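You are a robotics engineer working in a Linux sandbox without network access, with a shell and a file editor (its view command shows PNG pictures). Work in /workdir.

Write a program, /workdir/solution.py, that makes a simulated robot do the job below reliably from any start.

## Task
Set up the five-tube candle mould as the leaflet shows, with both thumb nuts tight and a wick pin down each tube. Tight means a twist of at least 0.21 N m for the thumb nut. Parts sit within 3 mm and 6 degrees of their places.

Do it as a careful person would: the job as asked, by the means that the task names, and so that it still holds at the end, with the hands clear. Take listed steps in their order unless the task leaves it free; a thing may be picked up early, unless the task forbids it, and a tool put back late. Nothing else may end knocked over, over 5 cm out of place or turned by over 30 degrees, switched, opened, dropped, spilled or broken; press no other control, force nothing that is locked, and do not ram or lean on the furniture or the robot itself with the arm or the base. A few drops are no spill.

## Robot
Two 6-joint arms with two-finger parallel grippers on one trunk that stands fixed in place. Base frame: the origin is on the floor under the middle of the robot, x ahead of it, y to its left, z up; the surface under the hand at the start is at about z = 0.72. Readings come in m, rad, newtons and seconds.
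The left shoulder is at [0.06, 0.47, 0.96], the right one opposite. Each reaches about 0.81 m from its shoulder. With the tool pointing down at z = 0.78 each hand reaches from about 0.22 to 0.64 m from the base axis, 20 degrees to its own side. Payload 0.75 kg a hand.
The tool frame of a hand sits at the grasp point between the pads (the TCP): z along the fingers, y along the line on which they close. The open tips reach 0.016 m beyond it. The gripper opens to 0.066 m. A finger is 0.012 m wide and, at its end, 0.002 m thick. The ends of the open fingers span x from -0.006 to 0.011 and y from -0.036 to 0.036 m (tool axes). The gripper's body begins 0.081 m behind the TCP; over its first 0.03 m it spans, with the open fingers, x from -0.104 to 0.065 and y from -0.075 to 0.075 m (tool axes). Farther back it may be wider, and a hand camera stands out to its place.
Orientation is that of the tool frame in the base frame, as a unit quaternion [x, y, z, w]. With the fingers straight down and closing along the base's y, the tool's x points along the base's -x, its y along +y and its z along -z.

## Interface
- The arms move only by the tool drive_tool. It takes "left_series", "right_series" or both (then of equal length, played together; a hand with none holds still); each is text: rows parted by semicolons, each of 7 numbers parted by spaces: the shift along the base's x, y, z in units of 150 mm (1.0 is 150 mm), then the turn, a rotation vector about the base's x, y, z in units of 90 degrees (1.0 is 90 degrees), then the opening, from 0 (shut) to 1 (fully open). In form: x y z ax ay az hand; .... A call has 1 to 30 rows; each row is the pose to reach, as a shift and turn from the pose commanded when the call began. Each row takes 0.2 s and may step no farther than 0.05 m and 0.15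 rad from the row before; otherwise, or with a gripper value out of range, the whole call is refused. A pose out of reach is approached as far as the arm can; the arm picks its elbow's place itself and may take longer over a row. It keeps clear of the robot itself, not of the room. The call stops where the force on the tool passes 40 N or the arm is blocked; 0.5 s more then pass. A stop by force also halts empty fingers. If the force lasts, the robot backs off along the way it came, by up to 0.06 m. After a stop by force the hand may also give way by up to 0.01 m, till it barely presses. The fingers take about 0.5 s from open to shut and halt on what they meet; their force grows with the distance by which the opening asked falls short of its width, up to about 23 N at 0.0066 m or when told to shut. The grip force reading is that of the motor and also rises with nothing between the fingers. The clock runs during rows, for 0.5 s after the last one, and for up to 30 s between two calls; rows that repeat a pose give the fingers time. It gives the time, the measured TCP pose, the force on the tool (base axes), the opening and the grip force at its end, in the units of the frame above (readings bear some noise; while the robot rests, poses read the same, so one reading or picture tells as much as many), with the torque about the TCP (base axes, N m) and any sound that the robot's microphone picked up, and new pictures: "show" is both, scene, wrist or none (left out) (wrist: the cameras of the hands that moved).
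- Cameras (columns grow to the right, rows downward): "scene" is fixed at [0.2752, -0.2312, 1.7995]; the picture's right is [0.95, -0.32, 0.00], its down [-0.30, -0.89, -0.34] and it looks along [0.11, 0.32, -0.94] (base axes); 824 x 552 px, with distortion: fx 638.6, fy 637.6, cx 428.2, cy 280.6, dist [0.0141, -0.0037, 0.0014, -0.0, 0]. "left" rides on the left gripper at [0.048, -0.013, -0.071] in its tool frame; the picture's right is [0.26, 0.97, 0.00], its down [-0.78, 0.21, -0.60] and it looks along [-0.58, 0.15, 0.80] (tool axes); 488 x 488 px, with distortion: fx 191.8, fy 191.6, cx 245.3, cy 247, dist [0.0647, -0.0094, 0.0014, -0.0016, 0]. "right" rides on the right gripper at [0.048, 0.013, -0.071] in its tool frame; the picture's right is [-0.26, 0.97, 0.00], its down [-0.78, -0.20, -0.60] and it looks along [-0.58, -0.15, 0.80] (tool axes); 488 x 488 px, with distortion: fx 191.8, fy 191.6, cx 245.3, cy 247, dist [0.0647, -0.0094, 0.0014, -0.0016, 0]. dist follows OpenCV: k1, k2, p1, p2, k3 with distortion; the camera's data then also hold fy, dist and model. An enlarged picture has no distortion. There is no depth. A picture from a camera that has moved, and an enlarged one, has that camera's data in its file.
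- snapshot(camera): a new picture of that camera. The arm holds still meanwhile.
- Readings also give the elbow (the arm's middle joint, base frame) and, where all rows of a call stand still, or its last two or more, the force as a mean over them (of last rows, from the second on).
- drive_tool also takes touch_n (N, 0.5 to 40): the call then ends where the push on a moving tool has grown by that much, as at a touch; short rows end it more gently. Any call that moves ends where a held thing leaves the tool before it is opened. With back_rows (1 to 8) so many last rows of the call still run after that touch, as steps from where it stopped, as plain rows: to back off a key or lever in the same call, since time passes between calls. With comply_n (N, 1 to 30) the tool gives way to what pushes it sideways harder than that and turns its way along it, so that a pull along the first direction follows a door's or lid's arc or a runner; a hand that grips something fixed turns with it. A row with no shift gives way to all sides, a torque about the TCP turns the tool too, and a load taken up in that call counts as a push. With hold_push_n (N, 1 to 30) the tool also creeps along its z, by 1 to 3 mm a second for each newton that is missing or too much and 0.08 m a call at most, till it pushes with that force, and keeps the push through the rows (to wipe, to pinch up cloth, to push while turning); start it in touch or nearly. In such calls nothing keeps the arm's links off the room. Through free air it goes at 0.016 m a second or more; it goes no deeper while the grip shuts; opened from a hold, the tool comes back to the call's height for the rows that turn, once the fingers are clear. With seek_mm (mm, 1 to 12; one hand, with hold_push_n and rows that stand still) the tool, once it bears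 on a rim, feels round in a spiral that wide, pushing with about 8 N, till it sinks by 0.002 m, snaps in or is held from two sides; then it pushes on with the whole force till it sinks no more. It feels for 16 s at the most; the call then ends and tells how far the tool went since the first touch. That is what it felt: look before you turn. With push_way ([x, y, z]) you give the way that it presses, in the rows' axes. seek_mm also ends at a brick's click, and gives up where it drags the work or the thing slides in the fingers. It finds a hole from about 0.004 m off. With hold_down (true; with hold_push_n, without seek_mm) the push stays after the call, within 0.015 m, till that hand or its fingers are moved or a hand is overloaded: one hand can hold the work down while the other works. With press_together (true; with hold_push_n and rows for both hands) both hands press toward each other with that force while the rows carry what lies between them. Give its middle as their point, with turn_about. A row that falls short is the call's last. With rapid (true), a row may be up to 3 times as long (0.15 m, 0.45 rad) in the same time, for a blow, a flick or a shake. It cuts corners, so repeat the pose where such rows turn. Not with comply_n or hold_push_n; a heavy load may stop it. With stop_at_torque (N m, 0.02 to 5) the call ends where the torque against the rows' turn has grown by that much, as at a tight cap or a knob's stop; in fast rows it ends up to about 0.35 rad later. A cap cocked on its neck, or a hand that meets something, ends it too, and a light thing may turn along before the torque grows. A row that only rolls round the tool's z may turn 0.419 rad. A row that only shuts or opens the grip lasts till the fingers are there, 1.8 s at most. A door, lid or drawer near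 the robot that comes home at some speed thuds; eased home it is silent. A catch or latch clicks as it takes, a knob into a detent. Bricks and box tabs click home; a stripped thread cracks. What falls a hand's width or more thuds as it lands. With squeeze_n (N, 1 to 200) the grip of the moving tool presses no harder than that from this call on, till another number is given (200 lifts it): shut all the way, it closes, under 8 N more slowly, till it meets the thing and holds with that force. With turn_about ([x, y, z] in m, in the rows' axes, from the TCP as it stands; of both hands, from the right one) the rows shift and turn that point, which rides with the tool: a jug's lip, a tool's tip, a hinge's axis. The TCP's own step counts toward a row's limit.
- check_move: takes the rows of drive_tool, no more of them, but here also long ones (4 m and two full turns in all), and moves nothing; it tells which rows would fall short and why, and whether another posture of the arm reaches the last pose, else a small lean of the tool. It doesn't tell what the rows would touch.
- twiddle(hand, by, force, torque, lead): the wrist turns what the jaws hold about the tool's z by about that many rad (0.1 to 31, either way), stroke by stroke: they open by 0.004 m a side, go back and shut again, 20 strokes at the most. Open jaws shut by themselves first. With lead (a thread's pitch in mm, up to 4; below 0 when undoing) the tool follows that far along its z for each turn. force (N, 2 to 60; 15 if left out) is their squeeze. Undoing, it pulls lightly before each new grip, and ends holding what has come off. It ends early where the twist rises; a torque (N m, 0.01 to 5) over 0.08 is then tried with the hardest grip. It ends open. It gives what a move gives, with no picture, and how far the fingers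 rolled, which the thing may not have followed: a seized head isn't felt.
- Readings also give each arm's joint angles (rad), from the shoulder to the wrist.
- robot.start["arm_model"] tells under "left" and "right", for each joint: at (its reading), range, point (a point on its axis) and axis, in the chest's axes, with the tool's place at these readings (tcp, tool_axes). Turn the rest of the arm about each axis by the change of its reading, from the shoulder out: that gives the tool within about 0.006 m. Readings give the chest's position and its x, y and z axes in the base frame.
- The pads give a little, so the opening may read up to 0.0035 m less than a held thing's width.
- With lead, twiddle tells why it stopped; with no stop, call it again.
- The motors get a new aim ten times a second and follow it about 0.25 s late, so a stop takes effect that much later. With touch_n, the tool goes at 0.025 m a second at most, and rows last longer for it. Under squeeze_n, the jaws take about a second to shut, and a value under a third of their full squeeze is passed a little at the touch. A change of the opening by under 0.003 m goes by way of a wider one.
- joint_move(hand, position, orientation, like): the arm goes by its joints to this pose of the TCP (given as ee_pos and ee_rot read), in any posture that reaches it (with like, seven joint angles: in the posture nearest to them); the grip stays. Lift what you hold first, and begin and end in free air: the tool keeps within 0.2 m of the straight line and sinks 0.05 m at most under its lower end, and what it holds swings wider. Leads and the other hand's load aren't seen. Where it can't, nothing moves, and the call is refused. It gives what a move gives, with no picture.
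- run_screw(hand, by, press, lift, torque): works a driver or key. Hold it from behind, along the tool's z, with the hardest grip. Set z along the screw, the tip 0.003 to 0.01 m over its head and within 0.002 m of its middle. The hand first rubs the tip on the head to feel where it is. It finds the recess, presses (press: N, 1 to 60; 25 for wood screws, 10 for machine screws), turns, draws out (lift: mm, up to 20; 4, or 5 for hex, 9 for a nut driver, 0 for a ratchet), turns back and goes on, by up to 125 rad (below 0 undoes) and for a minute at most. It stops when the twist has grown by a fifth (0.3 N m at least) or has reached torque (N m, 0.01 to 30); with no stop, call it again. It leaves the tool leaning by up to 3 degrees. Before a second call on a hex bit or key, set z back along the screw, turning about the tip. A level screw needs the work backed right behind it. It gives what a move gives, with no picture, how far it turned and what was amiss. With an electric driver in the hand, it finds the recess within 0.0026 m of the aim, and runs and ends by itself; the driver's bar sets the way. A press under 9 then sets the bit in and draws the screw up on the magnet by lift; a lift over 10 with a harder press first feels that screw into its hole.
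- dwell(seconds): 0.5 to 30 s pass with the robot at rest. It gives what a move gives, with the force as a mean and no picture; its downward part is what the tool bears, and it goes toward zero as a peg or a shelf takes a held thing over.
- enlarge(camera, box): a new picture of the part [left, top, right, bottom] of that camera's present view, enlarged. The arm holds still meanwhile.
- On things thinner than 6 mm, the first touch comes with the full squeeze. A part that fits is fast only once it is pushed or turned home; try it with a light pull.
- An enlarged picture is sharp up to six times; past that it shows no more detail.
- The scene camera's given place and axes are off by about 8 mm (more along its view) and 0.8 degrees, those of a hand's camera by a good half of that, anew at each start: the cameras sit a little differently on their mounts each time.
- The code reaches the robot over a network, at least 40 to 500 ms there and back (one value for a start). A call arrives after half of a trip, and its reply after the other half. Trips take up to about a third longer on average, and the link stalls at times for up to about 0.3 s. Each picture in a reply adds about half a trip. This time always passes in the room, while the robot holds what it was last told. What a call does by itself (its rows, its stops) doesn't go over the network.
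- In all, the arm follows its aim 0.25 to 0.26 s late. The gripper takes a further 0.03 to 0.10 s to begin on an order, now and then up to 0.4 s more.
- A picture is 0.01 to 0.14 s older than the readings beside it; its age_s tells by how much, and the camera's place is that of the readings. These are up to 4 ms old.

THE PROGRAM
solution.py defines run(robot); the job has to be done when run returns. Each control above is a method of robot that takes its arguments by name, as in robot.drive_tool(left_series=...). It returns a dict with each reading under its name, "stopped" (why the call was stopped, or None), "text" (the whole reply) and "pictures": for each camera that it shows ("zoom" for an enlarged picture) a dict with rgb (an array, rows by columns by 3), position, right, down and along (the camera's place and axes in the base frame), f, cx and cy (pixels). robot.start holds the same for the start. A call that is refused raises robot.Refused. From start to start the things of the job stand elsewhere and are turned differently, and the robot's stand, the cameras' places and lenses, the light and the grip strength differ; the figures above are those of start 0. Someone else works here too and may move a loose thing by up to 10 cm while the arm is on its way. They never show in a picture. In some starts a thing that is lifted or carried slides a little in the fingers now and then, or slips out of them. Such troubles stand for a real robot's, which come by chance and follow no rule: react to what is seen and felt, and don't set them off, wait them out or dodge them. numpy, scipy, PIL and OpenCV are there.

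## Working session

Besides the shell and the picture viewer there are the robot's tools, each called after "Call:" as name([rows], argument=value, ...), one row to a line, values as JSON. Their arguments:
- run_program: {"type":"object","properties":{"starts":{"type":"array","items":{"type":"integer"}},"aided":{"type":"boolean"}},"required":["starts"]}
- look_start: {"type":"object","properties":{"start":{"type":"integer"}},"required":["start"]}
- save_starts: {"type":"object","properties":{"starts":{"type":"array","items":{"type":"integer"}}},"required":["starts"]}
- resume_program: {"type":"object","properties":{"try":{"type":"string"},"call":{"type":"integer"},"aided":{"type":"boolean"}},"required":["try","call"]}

Start 0 reads:
t: 0.0
left_ee_pos: [0.3527, 0.2238, 1.0028]
left_ee_rot: [0.001, 1.0, 0.006, -0.008]
left_contact_force: [-0.5, 0.2, 0.0]
left_moment: [-0.02, 0.0, -0.01]
left_finger_gap: 0.066
left_finger_force: 0.0
left_joint angles: [0.7, 0.105, 0.0, 1.632, 0.0, 1.424, 0.696]
left_elbow: [0.1287, 0.4103, 1.2526]
right_ee_pos: [0.279, -0.0747, 1.0643]
right_ee_rot: [-0.003, 1.0, -0.009, -0.005]
right_contact_force: [-0.6, 0.0, 0.4]
right_moment: [0.05, 0.02, 0.01]
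right_finger_gap: 0.0661
right_finger_force: 0.1
right_joint angles: [1.065, 0.351, 0.0, 1.075, 0.002, 1.737, 1.058]
right_elbow: [0.1348, -0.3293, 1.2196]
chest position: [0.0001, 0.0003, 0.9601]
chest axes: [[1.0, 0.0, 0.0], [0.0, 1.0, 0.0], [0.0, 0.0, 1.0]]
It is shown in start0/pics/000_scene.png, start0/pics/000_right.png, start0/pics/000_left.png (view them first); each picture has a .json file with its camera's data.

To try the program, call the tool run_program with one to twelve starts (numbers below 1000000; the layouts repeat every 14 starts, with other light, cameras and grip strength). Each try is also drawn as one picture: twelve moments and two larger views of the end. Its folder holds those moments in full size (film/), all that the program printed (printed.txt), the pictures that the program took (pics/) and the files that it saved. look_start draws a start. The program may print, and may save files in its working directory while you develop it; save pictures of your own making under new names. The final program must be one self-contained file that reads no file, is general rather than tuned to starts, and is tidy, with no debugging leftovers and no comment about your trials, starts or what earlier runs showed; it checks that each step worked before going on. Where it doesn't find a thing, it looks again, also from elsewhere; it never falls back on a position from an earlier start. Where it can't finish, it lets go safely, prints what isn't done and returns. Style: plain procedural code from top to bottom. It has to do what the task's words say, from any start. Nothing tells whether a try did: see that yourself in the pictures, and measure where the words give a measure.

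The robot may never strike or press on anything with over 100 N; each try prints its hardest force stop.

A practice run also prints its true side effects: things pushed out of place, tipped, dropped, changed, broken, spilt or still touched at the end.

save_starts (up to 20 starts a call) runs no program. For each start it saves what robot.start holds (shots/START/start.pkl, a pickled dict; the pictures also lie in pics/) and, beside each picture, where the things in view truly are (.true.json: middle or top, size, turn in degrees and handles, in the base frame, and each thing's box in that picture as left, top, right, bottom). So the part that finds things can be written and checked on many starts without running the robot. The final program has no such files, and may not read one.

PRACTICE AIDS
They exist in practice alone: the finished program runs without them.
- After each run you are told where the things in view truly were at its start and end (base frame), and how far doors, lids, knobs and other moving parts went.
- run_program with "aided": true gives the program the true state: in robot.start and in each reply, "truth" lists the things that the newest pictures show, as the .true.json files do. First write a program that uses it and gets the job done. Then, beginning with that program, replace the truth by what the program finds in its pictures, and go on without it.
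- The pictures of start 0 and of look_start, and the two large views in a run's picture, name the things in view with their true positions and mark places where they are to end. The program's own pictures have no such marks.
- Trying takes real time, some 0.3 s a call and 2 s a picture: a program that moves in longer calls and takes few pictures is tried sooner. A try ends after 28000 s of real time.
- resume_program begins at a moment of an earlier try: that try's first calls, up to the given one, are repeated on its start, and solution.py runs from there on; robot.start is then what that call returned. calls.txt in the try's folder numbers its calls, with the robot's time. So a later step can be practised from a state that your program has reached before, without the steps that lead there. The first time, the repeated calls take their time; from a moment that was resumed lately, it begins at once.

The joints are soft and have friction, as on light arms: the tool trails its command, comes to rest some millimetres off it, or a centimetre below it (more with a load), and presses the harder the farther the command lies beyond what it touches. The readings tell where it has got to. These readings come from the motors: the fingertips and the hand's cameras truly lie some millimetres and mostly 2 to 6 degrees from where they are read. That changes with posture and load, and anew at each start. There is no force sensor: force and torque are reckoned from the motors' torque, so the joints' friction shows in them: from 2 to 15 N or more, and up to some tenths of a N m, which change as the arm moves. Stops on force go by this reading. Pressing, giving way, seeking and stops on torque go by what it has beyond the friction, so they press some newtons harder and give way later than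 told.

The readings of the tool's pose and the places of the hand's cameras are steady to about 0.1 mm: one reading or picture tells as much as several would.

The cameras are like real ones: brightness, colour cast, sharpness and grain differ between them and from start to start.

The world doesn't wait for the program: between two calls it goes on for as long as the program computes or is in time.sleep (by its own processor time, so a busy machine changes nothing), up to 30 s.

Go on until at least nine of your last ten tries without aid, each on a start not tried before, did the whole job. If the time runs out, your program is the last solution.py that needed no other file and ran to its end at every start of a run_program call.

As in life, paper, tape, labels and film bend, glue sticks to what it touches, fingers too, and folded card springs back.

```bash
cd /workdir; ls -laR . | head -50; cat start0/pics/*.json; nproc; free -g; python3 -c "import cv2, scipy, numpy; print(cv2.__version__, scipy.__version__, numpy.__version__)"
```

```text
.:
total 16
drwxr-xr-x  4 agent agent 4096 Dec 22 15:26 .
drwxr-xr-x 22 root  root  4096 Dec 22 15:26 ..
drwxr-xr-x  2 agent agent 4096 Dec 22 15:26 pics
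drwxr-xr-x  3 agent agent 4096 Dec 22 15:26 start0

./pics:
total 8
drwxr-xr-x 2 agent agent 4096 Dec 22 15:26 .
drwxr-xr-x 4 agent agent 4096 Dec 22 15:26 ..

./start0:
total 12
drwxr-xr-x 3 agent agent 4096 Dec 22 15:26 .
drwxr-xr-x 4 agent agent 4096 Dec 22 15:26 ..
drwxr-xr-x 2 agent agent 4096 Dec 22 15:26 pics

./start0/pics:
total 1256
drwxr-xr-x 2 agent agent   4096 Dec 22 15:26 .
drwxr-xr-x 3 agent agent   4096 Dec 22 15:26 ..
-rw-r--r-- 1 agent agent    277 Jan  1  1970 000_left.json
-rw-r--r-- 1 agent agent 300505 Jan  1  1970 000_left.png
-rw-r--r-- 1 agent agent    279 Jan  1  1970 000_right.json
-rw-r--r-- 1 agent agent 315881 Jan  1  1970 000_right.png
-rw-r--r-- 1 agent agent    272 Jan  1  1970 000_scene.json
-rw-r--r-- 1 agent agent 642118 Jan  1  1970 000_scene.png
{"position": [0.3064, 0.2102, 1.0741], "right": [-0.2552, 0.9667, 0.0163], "down": [0.7849, 0.1972, 0.5873], "along": [0.5645, 0.1627, -0.8092], "f": 191.8, "cx": 245.3, "cy": 247.0, "fy": 191.6, "dist": [0.0647, -0.0094, 0.0014, -0.0016, 0], "model": "radial", "age_s": 0.019}{"position": [0.2321, -0.0611, 1.1352], "right": [0.2483, 0.9685, -0.0197], "down": [0.7838, -0.1888, 0.5916], "along": [0.5692, -0.1623, -0.806], "f": 191.8, "cx": 245.3, "cy": 247.0, "fy": 191.6, "dist": [0.0647, -0.0094, 0.0014, -0.0016, 0], "model": "radial", "age_s": 0.032}{"position": [0.2752, -0.2312, 1.7995], "right": [0.9474, -0.32, 0.0], "down": [-0.301, -0.8911, -0.3395], "along": [0.1086, 0.3216, -0.9406], "f": 638.6, "cx": 428.2, "cy": 280.6, "fy": 637.6, "dist": [0.0141, -0.0037, 0.0014, -0.0, 0], "model": "radial", "age_s": 0.123}2
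               total        used        free      shared  buff/cache   available
Mem:               3           0           3           0           0           3
Swap:              0           0           0
4.12.0 1.16.1 2.3.5
```

View /workdir/start0/pics/000_scene.png

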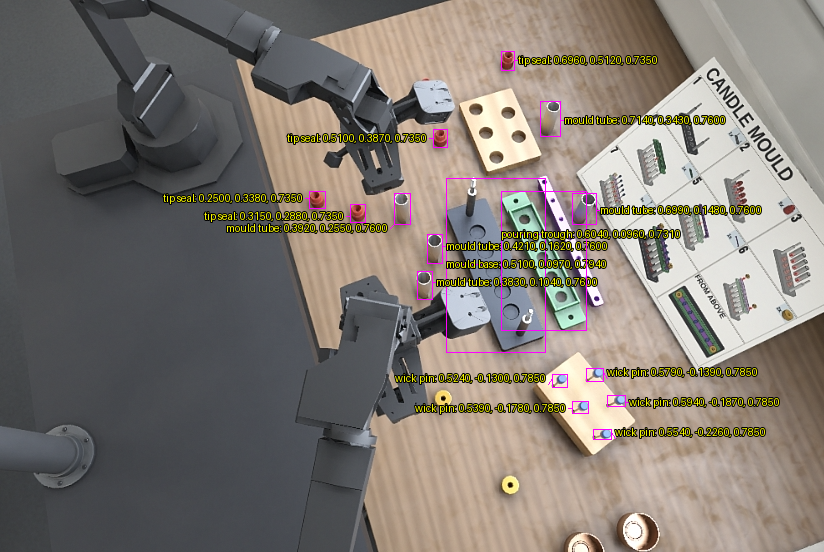

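View /workdir/start0/pics/000_right.png

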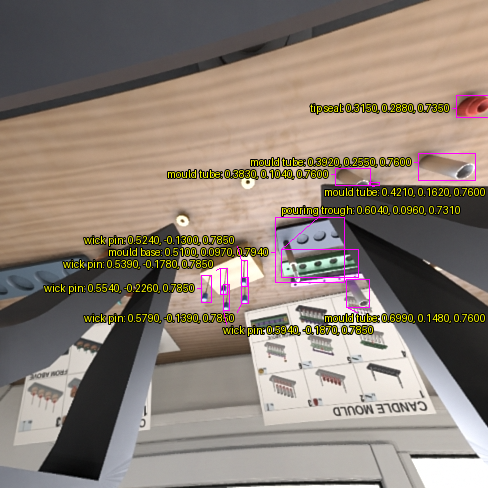

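View /workdir/start0/pics/000_left.png

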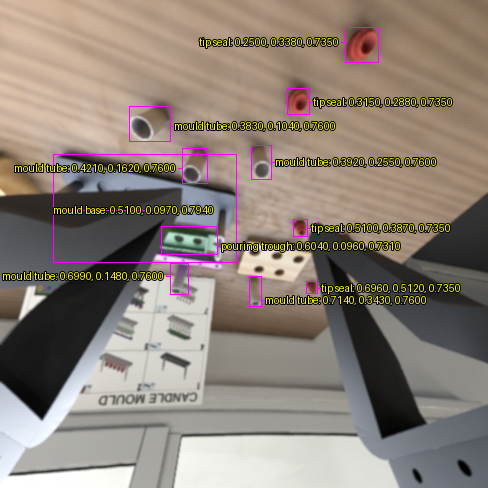

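Call:
save_starts(starts=[0,1,2,3,4,5,6,7,8,9,10,11,12,13])

```text
shots/0: start.pkl, pics/000_scene.true.json, pics/000_right.true.json, pics/000_left.true.json
shots/1: start.pkl, pics/000_scene.true.json, pics/000_right.true.json, pics/000_left.true.json
shots/2: start.pkl, pics/000_scene.true.json, pics/000_right.true.json, pics/000_left.true.json
shots/3: start.pkl, pics/000_scene.true.json, pics/000_right.true.json, pics/000_left.true.json
shots/4: start.pkl, pics/000_scene.true.json, pics/000_right.true.json, pics/000_left.true.json
shots/5: start.pkl, pics/000_scene.true.json, pics/000_right.true.json, pics/000_left.true.json
shots/6: start.pkl, pics/000_scene.true.json, pics/000_right.true.json, pics/000_left.true.json
shots/7: start.pkl, pics/000_scene.true.json, pics/000_right.true.json, pics/000_left.true.json
shots/8: start.pkl, pics/000_scene.true.json, pics/000_right.true.json, pics/000_left.true.json
shots/9: start.pkl, pics/000_scene.true.json, pics/000_right.true.json, pics/000_left.true.json
shots/10: start.pkl, pics/000_scene.true.json, pics/000_right.true.json, pics/000_left.true.json
shots/11: start.pkl, pics/000_scene.true.json, pics/000_right.true.json, pics/000_left.true.json
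shots/12: start.pkl, pics/000_scene.true.json, pics/000_right.true.json, pics/000_left.true.json
shots/13: start.pkl, pics/000_scene.true.json, pics/000_right.true.json, pics/000_left.true.json
```

```bash
cd /workdir; cat > solution.py <<'E'
import pickle
def run(robot):
    print({k:v for k,v in robot.start.items() if k not in ('pictures',)})
    print([m for m in dir(robot) if not m.startswith('_')])
    for b in ([570,50,824,370],[590,140,680,230],[630,90,720,200],[690,150,790,250],[740,220,824,320],[620,200,720,300],[660,260,770,370],[440,160,620,360],[520,330,660,470]):
        r=robot.enlarge(camera="scene",box=b)
        print(r['text'], {k:(v.shape if k=='rgb' else v) for k,v in r['pictures']['zoom'].items()})
E
```

```text
(no output)
```

Call:
run_program(starts=[0], aided=true)

```text
start 0: the program ran to its end; ended at 6 s after 9 calls; force stops 0; side effects: none; picture: runs/002_start0/film.png
truly, at the start (base frame, m): mould base middle [0.51, 0.097, 0.794], turned -89.0 degrees; tip seal middle [0.51, 0.387, 0.735], turned 94.0 degrees; mould tube middle [0.714, 0.343, 0.76], turned -38.0 degrees; wick pin middle [0.524, -0.13, 0.785], turned -73.0 degrees; tip seal middle [0.25, 0.338, 0.735], turned 48.0 degrees; mould tube middle [0.699, 0.148, 0.76], turned 11.0 degrees; wick pin middle [0.539, -0.178, 0.785], turned -73.0 degrees; mould tube middle [0.383, 0.104, 0.76], turned 86.0 degrees; wick pin middle [0.554, -0.226, 0.785], turned -73.0 degrees; tip seal middle [0.696, 0.512, 0.735], turned 121.0 degrees; mould tube middle [0.421, 0.162, 0.76], turned -114.0 degrees; wick pin middle [0.579, -0.139, 0.785], turned -73.0 degrees; tip seal middle [0.315, 0.288, 0.735], turned -57.0 degrees; mould tube middle [0.392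, 0.255, 0.76], turned 150.0 degrees; wick pin middle [0.594, -0.187, 0.785], turned -73.0 degrees; pouring trough middle [0.604, 0.096, 0.731], turned -88.0 degrees
truly, at the end (base frame, m): mould base middle [0.51, 0.097, 0.794], turned -89.0 degrees; tip seal middle [0.51, 0.387, 0.735], turned 94.0 degrees; mould tube middle [0.714, 0.343, 0.76], turned -38.0 degrees; wick pin middle [0.524, -0.13, 0.785], turned -73.0 degrees; tip seal middle [0.25, 0.338, 0.735], turned 48.0 degrees; mould tube middle [0.699, 0.148, 0.76], turned 11.0 degrees; wick pin middle [0.539, -0.178, 0.785], turned -73.0 degrees; mould tube middle [0.383, 0.104, 0.76], turned 86.0 degrees; wick pin middle [0.554, -0.226, 0.785], turned -73.0 degrees; tip seal middle [0.696, 0.512, 0.735], turned 121.0 degrees; mould tube middle [0.421, 0.162, 0.76], turned -114.0 degrees; wick pin middle [0.579, -0.139, 0.785], turned -73.0 degrees; tip seal middle [0.315, 0.288, 0.735], turned -57.0 degrees; mould tube middle [0.392, 0.255, 0.76], turned 150.0 degrees; wick pin middle [0.594, -0.187, 0.785], turned -73.0 degrees; pouring trough middle [0.604, 0.096, 0.731], turned -88.0 degrees
9, 'age_s': 0.127, 'rgb': (549, 824, 3)}
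6.10 times; it has an f, cx and cy of its own {'position': array([ 0.2752, -0.2312,  1.7995]), 'right': array([ 0.9474, -0.32  ,  0.    ]), 'down': array([-0.301 , -0.8911, -0.3395]), 'along': array([ 0.1086,  0.3216, -0.9406]), 'f': 3892.3, 'cx': -846.8, 'cy': 858.2, 'age_s': 0.126, 'rgb': (549, 824, 3)}
4.99 times; it has an f, cx and cy of its own {'position': array([ 0.2752, -0.2312,  1.7995]), 'right': array([ 0.9474, -0.32  ,  0.    ]), 'down': array([-0.301 , -0.8911, -0.3395]), 'along': array([ 0.1086,  0.3216, -0.9406]), 'f': 3188.6, 'cx': -817.6, 'cy': 952.3, 'age_s': 0.094, 'rgb': (549, 824, 3)}
5.49 times; it has an f, cx and cy of its own {'position': array([ 0.2752, -0.2312,  1.7995]), 'right': array([ 0.9474, -0.32  ,  0.    ]), 'down': array([-0.301 , -0.8911, -0.3395]), 'along': array([ 0.1086,  0.3216, -0.9406]), 'f': 3507.0, 'cx': -1295.0, 'cy': 717.9, 'age_s': 0.083, 'rgb': (549, 824, 3)}
5.50 times; it has an f, cx and cy of its own {'position': array([ 0.2752, -0.2312,  1.7995]), 'right': array([ 0.9474, -0.32  ,  0.    ]), 'down': array([-0.301 , -0.8911, -0.3395]), 'along': array([ 0.1086,  0.3216, -0.9406]), 'f': 3512.8, 'cx': -1526.3, 'cy': 334.1, 'age_s': 0.108, 'rgb': (549, 824, 3)}
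5.49 times; it has an f, cx and cy of its own {'position': array([ 0.2752, -0.2312,  1.7995]), 'right': array([ 0.9474, -0.32  ,  0.    ]), 'down': array([-0.301 , -0.8911, -0.3395]), 'along': array([ 0.1086,  0.3216, -0.9406]), 'f': 3507.0, 'cx': -913.2, 'cy': 443.2, 'age_s': 0.076, 'rgb': (549, 824, 3)}
4.99 times; it has an f, cx and cy of its own {'position': array([ 0.2752, -0.2312,  1.7995]), 'right': array([ 0.9474, -0.32  ,  0.    ]), 'down': array([-0.301 , -0.8911, -0.3395]), 'along': array([ 0.1086,  0.3216, -0.9406]), 'f': 3188.6, 'cx': -1015.9, 'cy': 103.8, 'age_s': 0.091, 'rgb': (549, 824, 3)}
2.74 times; it has an f, cx and cy of its own {'position': array([ 0.2752, -0.2312,  1.7995]), 'right': array([ 0.9474, -0.32  ,  0.    ]), 'down': array([-0.301 , -0.8911, -0.3395]), 'along': array([ 0.1086,  0.3216, -0.9406]), 'f': 1751.2, 'cx': 133.0, 'cy': 331.3, 'age_s': 0.106, 'rgb': (549, 824, 3)}
3.93 times; it has an f, cx and cy of its own {'position': array([ 0.2752, -0.2312,  1.7995]), 'right': array([ 0.9474, -0.32  ,  0.    ]), 'down': array([-0.301 , -0.8911, -0.3395]), 'along': array([ 0.1086,  0.3216, -0.9406]), 'f': 2507.6, 'cx': -222.2, 'cy': -193.6, 'age_s': 0.121, 'rgb': (549, 824, 3)}
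```

```bash
cd /workdir; ls -R runs; cat runs/002_start0/printed.txt | head -c 9000; echo; cat shots/0/pics/000_scene.true.json
```

```text
runs:
002_start0

runs/002_start0:
calls.txt
film
film.png
pics
printed.txt
solution.py

runs/002_start0/film:
00_0s.png
01_0s.png
02_0s.png
03_5s.png
04_5s.png
05_5s.png
06_5s.png
07_5s.png
08_5s.png
09_6s.png
10_6s.png
11_6s.png

runs/002_start0/pics:
000_left.json
000_left.png
000_right.json
000_right.png
000_scene.json
000_scene.png
001_zoom.json
001_zoom.png
002_zoom.json
002_zoom.png
003_zoom.json
003_zoom.png
004_zoom.json
004_zoom.png
005_zoom.json
005_zoom.png
006_zoom.json
006_zoom.png
007_zoom.json
007_zoom.png
008_zoom.json
008_zoom.png
010_zoom.json
010_zoom.png
{'stopped': None, 'text': 't: 0.0\nleft_ee_pos: [0.3527, 0.2238, 1.0028]\nleft_ee_rot: [0.001, 1.0, 0.006, -0.008]\nleft_contact_force: [-0.5, 0.2, 0.0]\nleft_moment: [-0.02, 0.0, -0.01]\nleft_finger_gap: 0.066\nleft_finger_force: 0.0\nleft_joint angles: [0.7, 0.105, 0.0, 1.632, 0.0, 1.424, 0.696]\nleft_elbow: [0.1287, 0.4103, 1.2526]\nright_ee_pos: [0.279, -0.0747, 1.0643]\nright_ee_rot: [-0.003, 1.0, -0.009, -0.005]\nright_contact_force: [-0.6, 0.0, 0.4]\nright_moment: [0.05, 0.02, 0.01]\nright_finger_gap: 0.0661\nright_finger_force: 0.1\nright_joint angles: [1.065, 0.351, 0.0, 1.075, 0.002, 1.737, 1.058]\nright_elbow: [0.1348, -0.3293, 1.2196]\nchest position: [0.0001, 0.0003, 0.9601]\nchest axes: [[1.0, 0.0, 0.0], [0.0, 1.0, 0.0], [0.0, 0.0, 1.0]]', 't': 0.0, 'left_ee_pos': [0.3527, 0.2238, 1.0028], 'left_ee_rot': [0.001, 1.0, 0.006, -0.008], 'left_contact_force': [-0.5, 0.2, 0.0], 'left_moment': [-0.02, 0.0, -0.01], 'left_finger_gap': 0.066, 'left_finger_force': 0.0, 'left_joint angles': [0.7, 0.105, 0.0, 1.632, 0.0, 1.424, 0.696], 'left_elbow': [0.1287, 0.4103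, 1.2526], 'right_ee_pos': [0.279, -0.0747, 1.0643], 'right_ee_rot': [-0.003, 1.0, -0.009, -0.005], 'right_contact_force': [-0.6, 0.0, 0.4], 'right_moment': [0.05, 0.02, 0.01], 'right_finger_gap': 0.0661, 'right_finger_force': 0.1, 'right_joint angles': [1.065, 0.351, 0.0, 1.075, 0.002, 1.737, 1.058], 'right_elbow': [0.1348, -0.3293, 1.2196], 'chest position': [0.0001, 0.0003, 0.9601], 'chest axes': [[1.0, 0.0, 0.0], [0.0, 1.0, 0.0], [0.0, 0.0, 1.0]], 'truth': [{'name': 'mould base', 'centre': [0.51, 0.097, 0.794], 'size': [0.28, 0.08, 0.148], 'yaw': -89.0, 'tilt': 0, 'foot_top_z': [0.72, 0.868]}, {'name': 'tip seal', 'centre': [0.51, 0.387, 0.735], 'size': [0.026, 0.026, 0.03], 'yaw': 94.0, 'tilt': 0, 'foot_top_z': [0.72, 0.75]}, {'name': 'mould tube', 'centre': [0.714, 0.343, 0.76], 'size': [0.024, 0.024, 0.08], 'yaw': -38.0, 'tilt': 0, 'foot_top_z': [0.72, 0.8]}, {'name': 'wick pin', 'centre': [0.524, -0.13, 0.785], 'size': [0.013, 0.013, 0.123], 'yaw': -73.0, 'tilt': 1, 'foot_top_z': [0.724, 0.847]}, {'name': 'tip seal', 'centre': [0.25, 0.338, 0.735], 'size': [0.026, 0.026, 0.03], 'yaw': 48.0, 'tilt': 0, 'foot_top_z': [0.72, 0.75]}, {'name': 'mould tube', 'centre': [0.699, 0.148, 0.76], 'size': [0.024, 0.024, 0.08], 'yaw': 11.0, 'tilt': 0, 'foot_top_z': [0.72, 0.8]}, {'name': 'wick pin', 'centre': [0.539, -0.178, 0.785], 'size': [0.013, 0.013, 0.123], 'yaw': -73.0, 'tilt': 1, 'foot_top_z': [0.724, 0.847]}, {'name': 'mould tube', 'centre': [0.383, 0.104, 0.76], 'size': [0.024, 0.024, 0.08], 'yaw': 86.0, 'tilt': 0, 'foot_top_z': [0.72, 0.8]}, {'name': 'wick pin', 'centre': [0.554, -0.226, 0.785], 'size': [0.013, 0.013, 0.123], 'yaw': -73.0, 'tilt': 1, 'foot_top_z': [0.724, 0.847]}, {'name': 'tip seal', 'centre': [0.696, 0.512, 0.735], 'size': [0.026, 0.026, 0.03], 'yaw':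 121.0, 'tilt': 0, 'foot_top_z': [0.72, 0.75]}, {'name': 'mould tube', 'centre': [0.421, 0.162, 0.76], 'size': [0.024, 0.024, 0.08], 'yaw': -114.0, 'tilt': 0, 'foot_top_z': [0.72, 0.8]}, {'name': 'wick pin', 'centre': [0.579, -0.139, 0.785], 'size': [0.013, 0.013, 0.123], 'yaw': -73.0, 'tilt': 1, 'foot_top_z': [0.724, 0.847]}, {'name': 'tip seal', 'centre': [0.315, 0.288, 0.735], 'size': [0.026, 0.026, 0.03], 'yaw': -57.0, 'tilt': 0, 'foot_top_z': [0.72, 0.75]}, {'name': 'mould tube', 'centre': [0.392, 0.255, 0.76], 'size': [0.024, 0.024, 0.08], 'yaw': 150.0, 'tilt': 0, 'foot_top_z': [0.72, 0.8]}, {'name': 'wick pin', 'centre': [0.594, -0.187, 0.785], 'size': [0.013, 0.013, 0.123], 'yaw': -73.0, 'tilt': 1, 'foot_top_z': [0.724, 0.847]}, {'name': 'pouring trough', 'centre': [0.604, 0.096, 0.731], 'size': [0.27, 0.048, 0.022], 'yaw': -88.0, 'tilt': 0, 'foot_top_z': [0.72, 0.742]}], 'arm_model': {'left': {'at': [0.699, 0.10507, 0.0, 1.63171, 0.00035, 1.42489, 0.69691], 'range': [[-3.05433, 3.05433], [-1.81514, 1.22173], [0.0, 0.0], [0.03491, 3.10669], [-3.05433, 3.05433], [-1.8326, 2.19911], [-3.05433, 3.05433]], 'point': [[0.06, 0.47, -0.048], [0.06, 0.47, 0.0], [0.06, 0.47, 0.0], [0.1294, 0.4116, 0.2921], [0.2804, 0.2847, 0.259], [0.3559, 0.2212, 0.2425], [0.3542, 0.2226, 0.1378]], 'axis': [[0.0, 0.0, -1.0], [0.6435, 0.7654, 0.0], [0.0, 0.0, 0.0], [0.6435, 0.7654, 0.0], [-0.7549, 0.6347, 0.1653], [0.6435, 0.7655, -0.0004], [0.0157, -0.0127, 0.9998]], 'slides': [False, False, False, False, False, False, False], 'tcp': [0.3528, 0.2238, 0.0428], 'tool_axes': [[-0.9999, 0.0013, 0.0149], [0.0015, 0.9999, 0.0127], [-0.0149, 0.0127, -0.9998]]}, 'right': {'at': [1.06483, 0.35151, 0.0, 1.07565, 0.00105, 1.73573, 1.05697], 'range': [[-3.05433, 3.05433], [-1.81514, 1.22173], [0.0, 0.0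], [0.03491, 3.10669], [-3.05433, 3.05433], [-1.8326, 2.19911], [-3.05433, 3.05433]], 'point': [[0.06, -0.47, -0.0481], [0.06, -0.47, 0.0], [0.06, -0.47, 0.0], [0.1372, -0.3307, 0.2611], [0.2331, -0.1576, 0.2898], [0.2811, -0.071, 0.3041], [0.2799, -0.0729, 0.1994]], 'axis': [[0.0, 0.0, 1.0], [-0.8747, 0.4847, 0.0], [0.0, 0.0, 0.0], [-0.8747, 0.4847, 0.0], [0.4797, 0.8657, 0.1431], [-0.8747, 0.4846, 0.001], [-0.0112, -0.0182, -0.9998]], 'slides': [False, False, False, False, False, False, False], 'tcp': [0.2789, -0.0747, 0.1044], 'tool_axes': [[-0.9999, -0.0071, 0.0106], [-0.0073, 0.9998, -0.0181], [-0.0104, -0.0182, -0.9998]]}}}
['Refused', 'start']
1.72 times; it has an f, cx and cy of its own {'position': array([ 0.2752, -0.2312,  1.7995]), 'right': array([ 0.9474, -0.32  ,  0.    ]), 'down': array([-0.301 , -0.8911, -0.3395]), 'along': array([ 0.1086,  0.3216, -0.9406]), 'f': 1095.7, 'cx': 87.1, 'cy': 395.9, 'age_s': 0.127, 'rgb': (549, 824, 3)}
6.10 times; it has an f, cx and cy of its own {'position': array([ 0.2752, -0.2312,  1.7995]), 'right': array([ 0.9474, -0.32  ,  0.    ]), 'down': array([-0.301 , -0.8911, -0.3395]), 'along': array([ 0.1086,  0.3216, -0.9406]), 'f': 3892.3, 'cx': -846.8, 'cy': 858.2, 'age_s': 0.126, 'rgb': (549, 824, 3)}
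4.99 times; it has an f, cx and cy of its own {'position': array([ 0.2752, -0.2312,  1.7995]), 'right': array([ 0.9474, -0.32  ,  0.    ]), 'down': array([-0.301 , -0.8911, -0.3395]), 'along': array([ 0.1086,  0.3216, -0.9406]), 'f': 3188.6, 'cx': -817.6, 'cy': 952.3, 'age_s': 0.094, 'rgb': (549, 824, 3)}
5.49 times; it has an f, cx and cy of its own {'position': array([ 0.2752, -0.2312,  1.7995]), 'right': array([ 0.9474, -0.32  ,  0.    ]), 'down': array([-0.301 , -0.8911, -0.3395]), 'along': array([ 0.1086,  0.3216, -0.9406]), 'f': 3507.0, 'cx': -1295.0, 'cy': 717.9, 'age_s': 0.083, 'rgb': (549, 824, 3)}
5.50 times; it has an f, cx and cy of its own {'position': array([ 0.2752, -0.2312,  1.7995]), 'right': array([ 0.9474, -0.32  ,  0.    ]), 'down': array([-0.301 , -0.8911, -0.3395]), 'along': array([ 0.1086,  0.3216, -0.9406]), 'f': 3512.8, 'cx': -1526.3, 'cy': 334.1, 'age_s': 0.108, 'rgb': (549, 824, 3)}
5.49 times; it has an f, cx and cy of its own {'position': array([ 0.2752, -0.2312,  1.7995]), 'right': array([ 0.9474, -0.32  ,  0.    ]), 'down': array([-0.301 , -0.8911, -0.3395]), 'along': array([ 0.1086,  0.3216, -0.9406]), 'f': 3507.0, 'cx': -913.2, 'cy': 443.2, 'age_s': 0.076, 'rgb': (549, 824, 3)}
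4.99 times; it has an f, cx and cy of its own {'position': array([ 0.2752, -0.2312,  1.7995]), 'right': array([ 0.9474, -0.32  ,  0.    ]), 'down': array([-0.301 , -0.8911, -0.3395]), 'along': array([ 0.1086,  0.3216, -0.9406]), 'f': 3188.6, 'cx': -1015.9, 'cy': 103.8, 'age_s': 0.091, 'rgb': (549, 824, 3)}
2.74 times; it has an f, cx and cy of its own {'position': array([ 0.2752, -0.2312,  1.7995]), 'right': array([ 0.9474, -0.32  ,  0.    ]), 'down': array([-0.301 , -0.8911, -0.3395]), 'along': array([ 0.1086,  0.3216, -0.9406]), 'f': 1751.2, 'cx': 133.0, 'cy': 331.3, 'age_s': 0.106, 'rgb': (549, 824, 3)}
3.93 times; it has an f, cx and cy of its own {'position': array([ 0.2752, -0.2312,  1.7995]), 'right': array([ 0.9474, -0.32  ,  0.    ]), 'down': array([-0.301 , -0.8911, -0.3395]), 'along': array([ 0.1086,  0.3216, -0.9406]), 'f': 2507.6, 'cx': -222.2, 'cy': -193.6, 'age_s': 0.121, 'rgb': (549, 824, 3)}

{"time_s": 0.0, "things": [{"name": "mould base", "centre": [0.51, 0.097, 0.794], "size": [0.28, 0.08, 0.148], "yaw": -89.0, "tilt": 0, "foot_top_z": [0.72, 0.868], "box": [446, 178, 545, 352]}, {"name": "tip seal", "centre": [0.51, 0.387, 0.735], "size": [0.026, 0.026, 0.03], "yaw": 94.0, "tilt": 0, "foot_top_z": [0.72, 0.75], "box": [433, 129, 447, 147]}, {"name": "mould tube", "centre": [0.714, 0.343, 0.76], "size": [0.024, 0.024, 0.08], "yaw": -38.0, "tilt": 0, "foot_top_z": [0.72, 0.8], "box": [540, 101, 560, 136]}, {"name": "wick pin", "centre": [0.524, -0.13, 0.785], "size": [0.013, 0.013, 0.123], "yaw": -73.0, "tilt": 1, "foot_top_z": [0.724, 0.847], "box": [552, 374, 567, 387]}, {"name": "tip seal", "centre": [0.25, 0.338, 0.735], "size": [0.026, 0.026, 0.03], "yaw": 48.0, "tilt": 0, "foot_top_z": [0.72, 0.75], "box": [309, 191, 325, 208]}, {"name": "mould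 tube", "centre": [0.699, 0.148, 0.76], "size": [0.024, 0.024, 0.08], "yaw": 11.0, "tilt": 0, "foot_top_z": [0.72, 0.8], "box": [572, 193, 596, 224]}, {"name": "wick pin", "centre": [0.539, -0.178, 0.785], "size": [0.013, 0.013, 0.123], "yaw": -73.0, "tilt": 1, "foot_top_z": [0.724, 0.847], "box": [572, 401, 588, 413]}, {"name": "mould tube", "centre": [0.383, 0.104, 0.76], "size": [0.024, 0.024, 0.08], "yaw": 86.0, "tilt": 0, "foot_top_z": [0.72, 0.8], "box": [417, 271, 432, 299]}, {"name": "wick pin", "centre": [0.554, -0.226, 0.785], "size": [0.013, 0.013, 0.123], "yaw": -73.0, "tilt": 1, "foot_top_z": [0.724, 0.847], "box": [593, 429, 611, 439]}, {"name": "tip seal", "centre": [0.696, 0.512, 0.735], "size": [0.026, 0.026, 0.03], "yaw": 121.0, "tilt": 0, "foot_top_z": [0.72, 0.75], "box": [501, 51, 514, 70]}, {"name": "mould tube", "centre": [0.421, 0.162, 0.76], "size": [0.024, 0.024, 0.08], "yaw": -114.0, "tilt": 0, "foot_top_z": [0.72, 0.8], "box": [427, 234, 442, 263]}, {"name": "wick pin", "centre": [0.579, -0.139, 0.785], "size": [0.013, 0.013, 0.123], "yaw": -73.0, "tilt": 1, "foot_top_z": [0.724, 0.847], "box": [586, 368, 603, 381]}, {"name": "tip seal", "centre": [0.315, 0.288, 0.735], "size": [0.026, 0.026, 0.03], "yaw": -57.0, "tilt": 0, "foot_top_z": [0.72, 0.75], "box": [350, 204, 365, 222]}, {"name": "mould tube", "centre": [0.392, 0.255, 0.76], "size": [0.024, 0.024, 0.08], "yaw": 150.0, "tilt": 0, "foot_top_z": [0.72, 0.8], "box": [394, 193, 410, 224]}, {"name": "wick pin", "centre": [0.594, -0.187, 0.785], "size": [0.013, 0.013, 0.123], "yaw": -73.0, "tilt": 1, "foot_top_z": [0.724, 0.847], "box": [607, 395, 625, 406]}, {"name": "pouring trough", "centre": [0.604, 0.096, 0.731], "size": [0.27, 0.048, 0.022], "yaw": -88.0, "tilt": 0, "foot_top_z": [0.72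, 0.742], "box": [501, 191, 586, 330]}]}
```

View /workdir/runs/002_start0/pics/001_zoom.png

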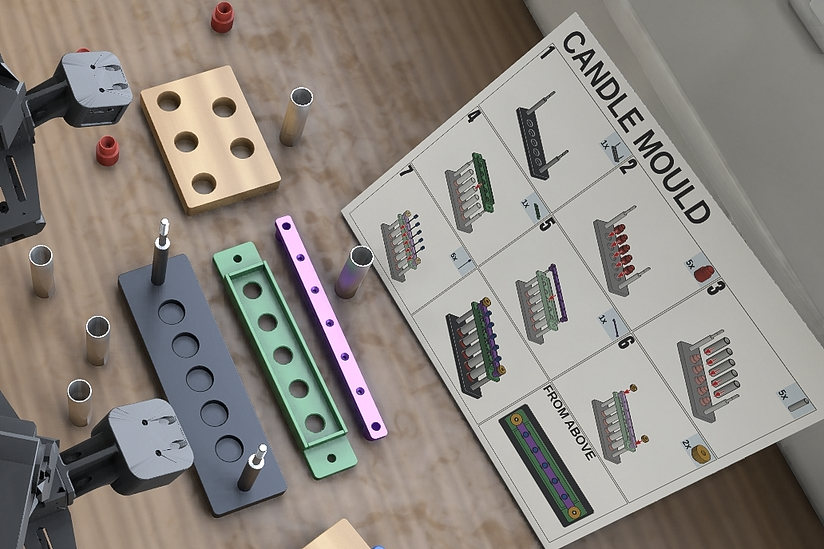

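```bash
cd /workdir; mkdir -p tools v; cat > tools/rect.py <<'E'
import json,cv2,numpy as np,glob
out=np.zeros((1000,1200,3),np.uint8)
# leaflet map
xs=np.linspace(1.08,0.68,1000); ys=np.linspace(0.31,-0.17,1200)
X,Y=np.meshgrid(xs,ys,indexing='ij')
for n in (1,2,3,4,5,6,7):
    c=json.load(open(f'runs/002_start0/pics/{n:03d}_zoom.json')); im=cv2.imread(f'runs/002_start0/pics/{n:03d}_zoom.png')
    P=np.stack([X,Y,0*X+.72],-1)-c['position']
    u=(P@c['right'])/(P@c['along'])*c['f']+c['cx']; v=(P@c['down'])/(P@c['along'])*c['f']+c['cy']
    w=cv2.remap(im,u.astype('f4'),v.astype('f4'),cv2.INTER_CUBIC)
    m=(u>1)&(v>1)&(u<822)&(v<547)
    out[m]=w[m]
cv2.imwrite('v/leaf.png',cv2.resize(out,None,fx=1.4,fy=1.4,interpolation=cv2.INTER_CUBIC))
E
python3 tools/rect.py
```

```text
(no output)
```

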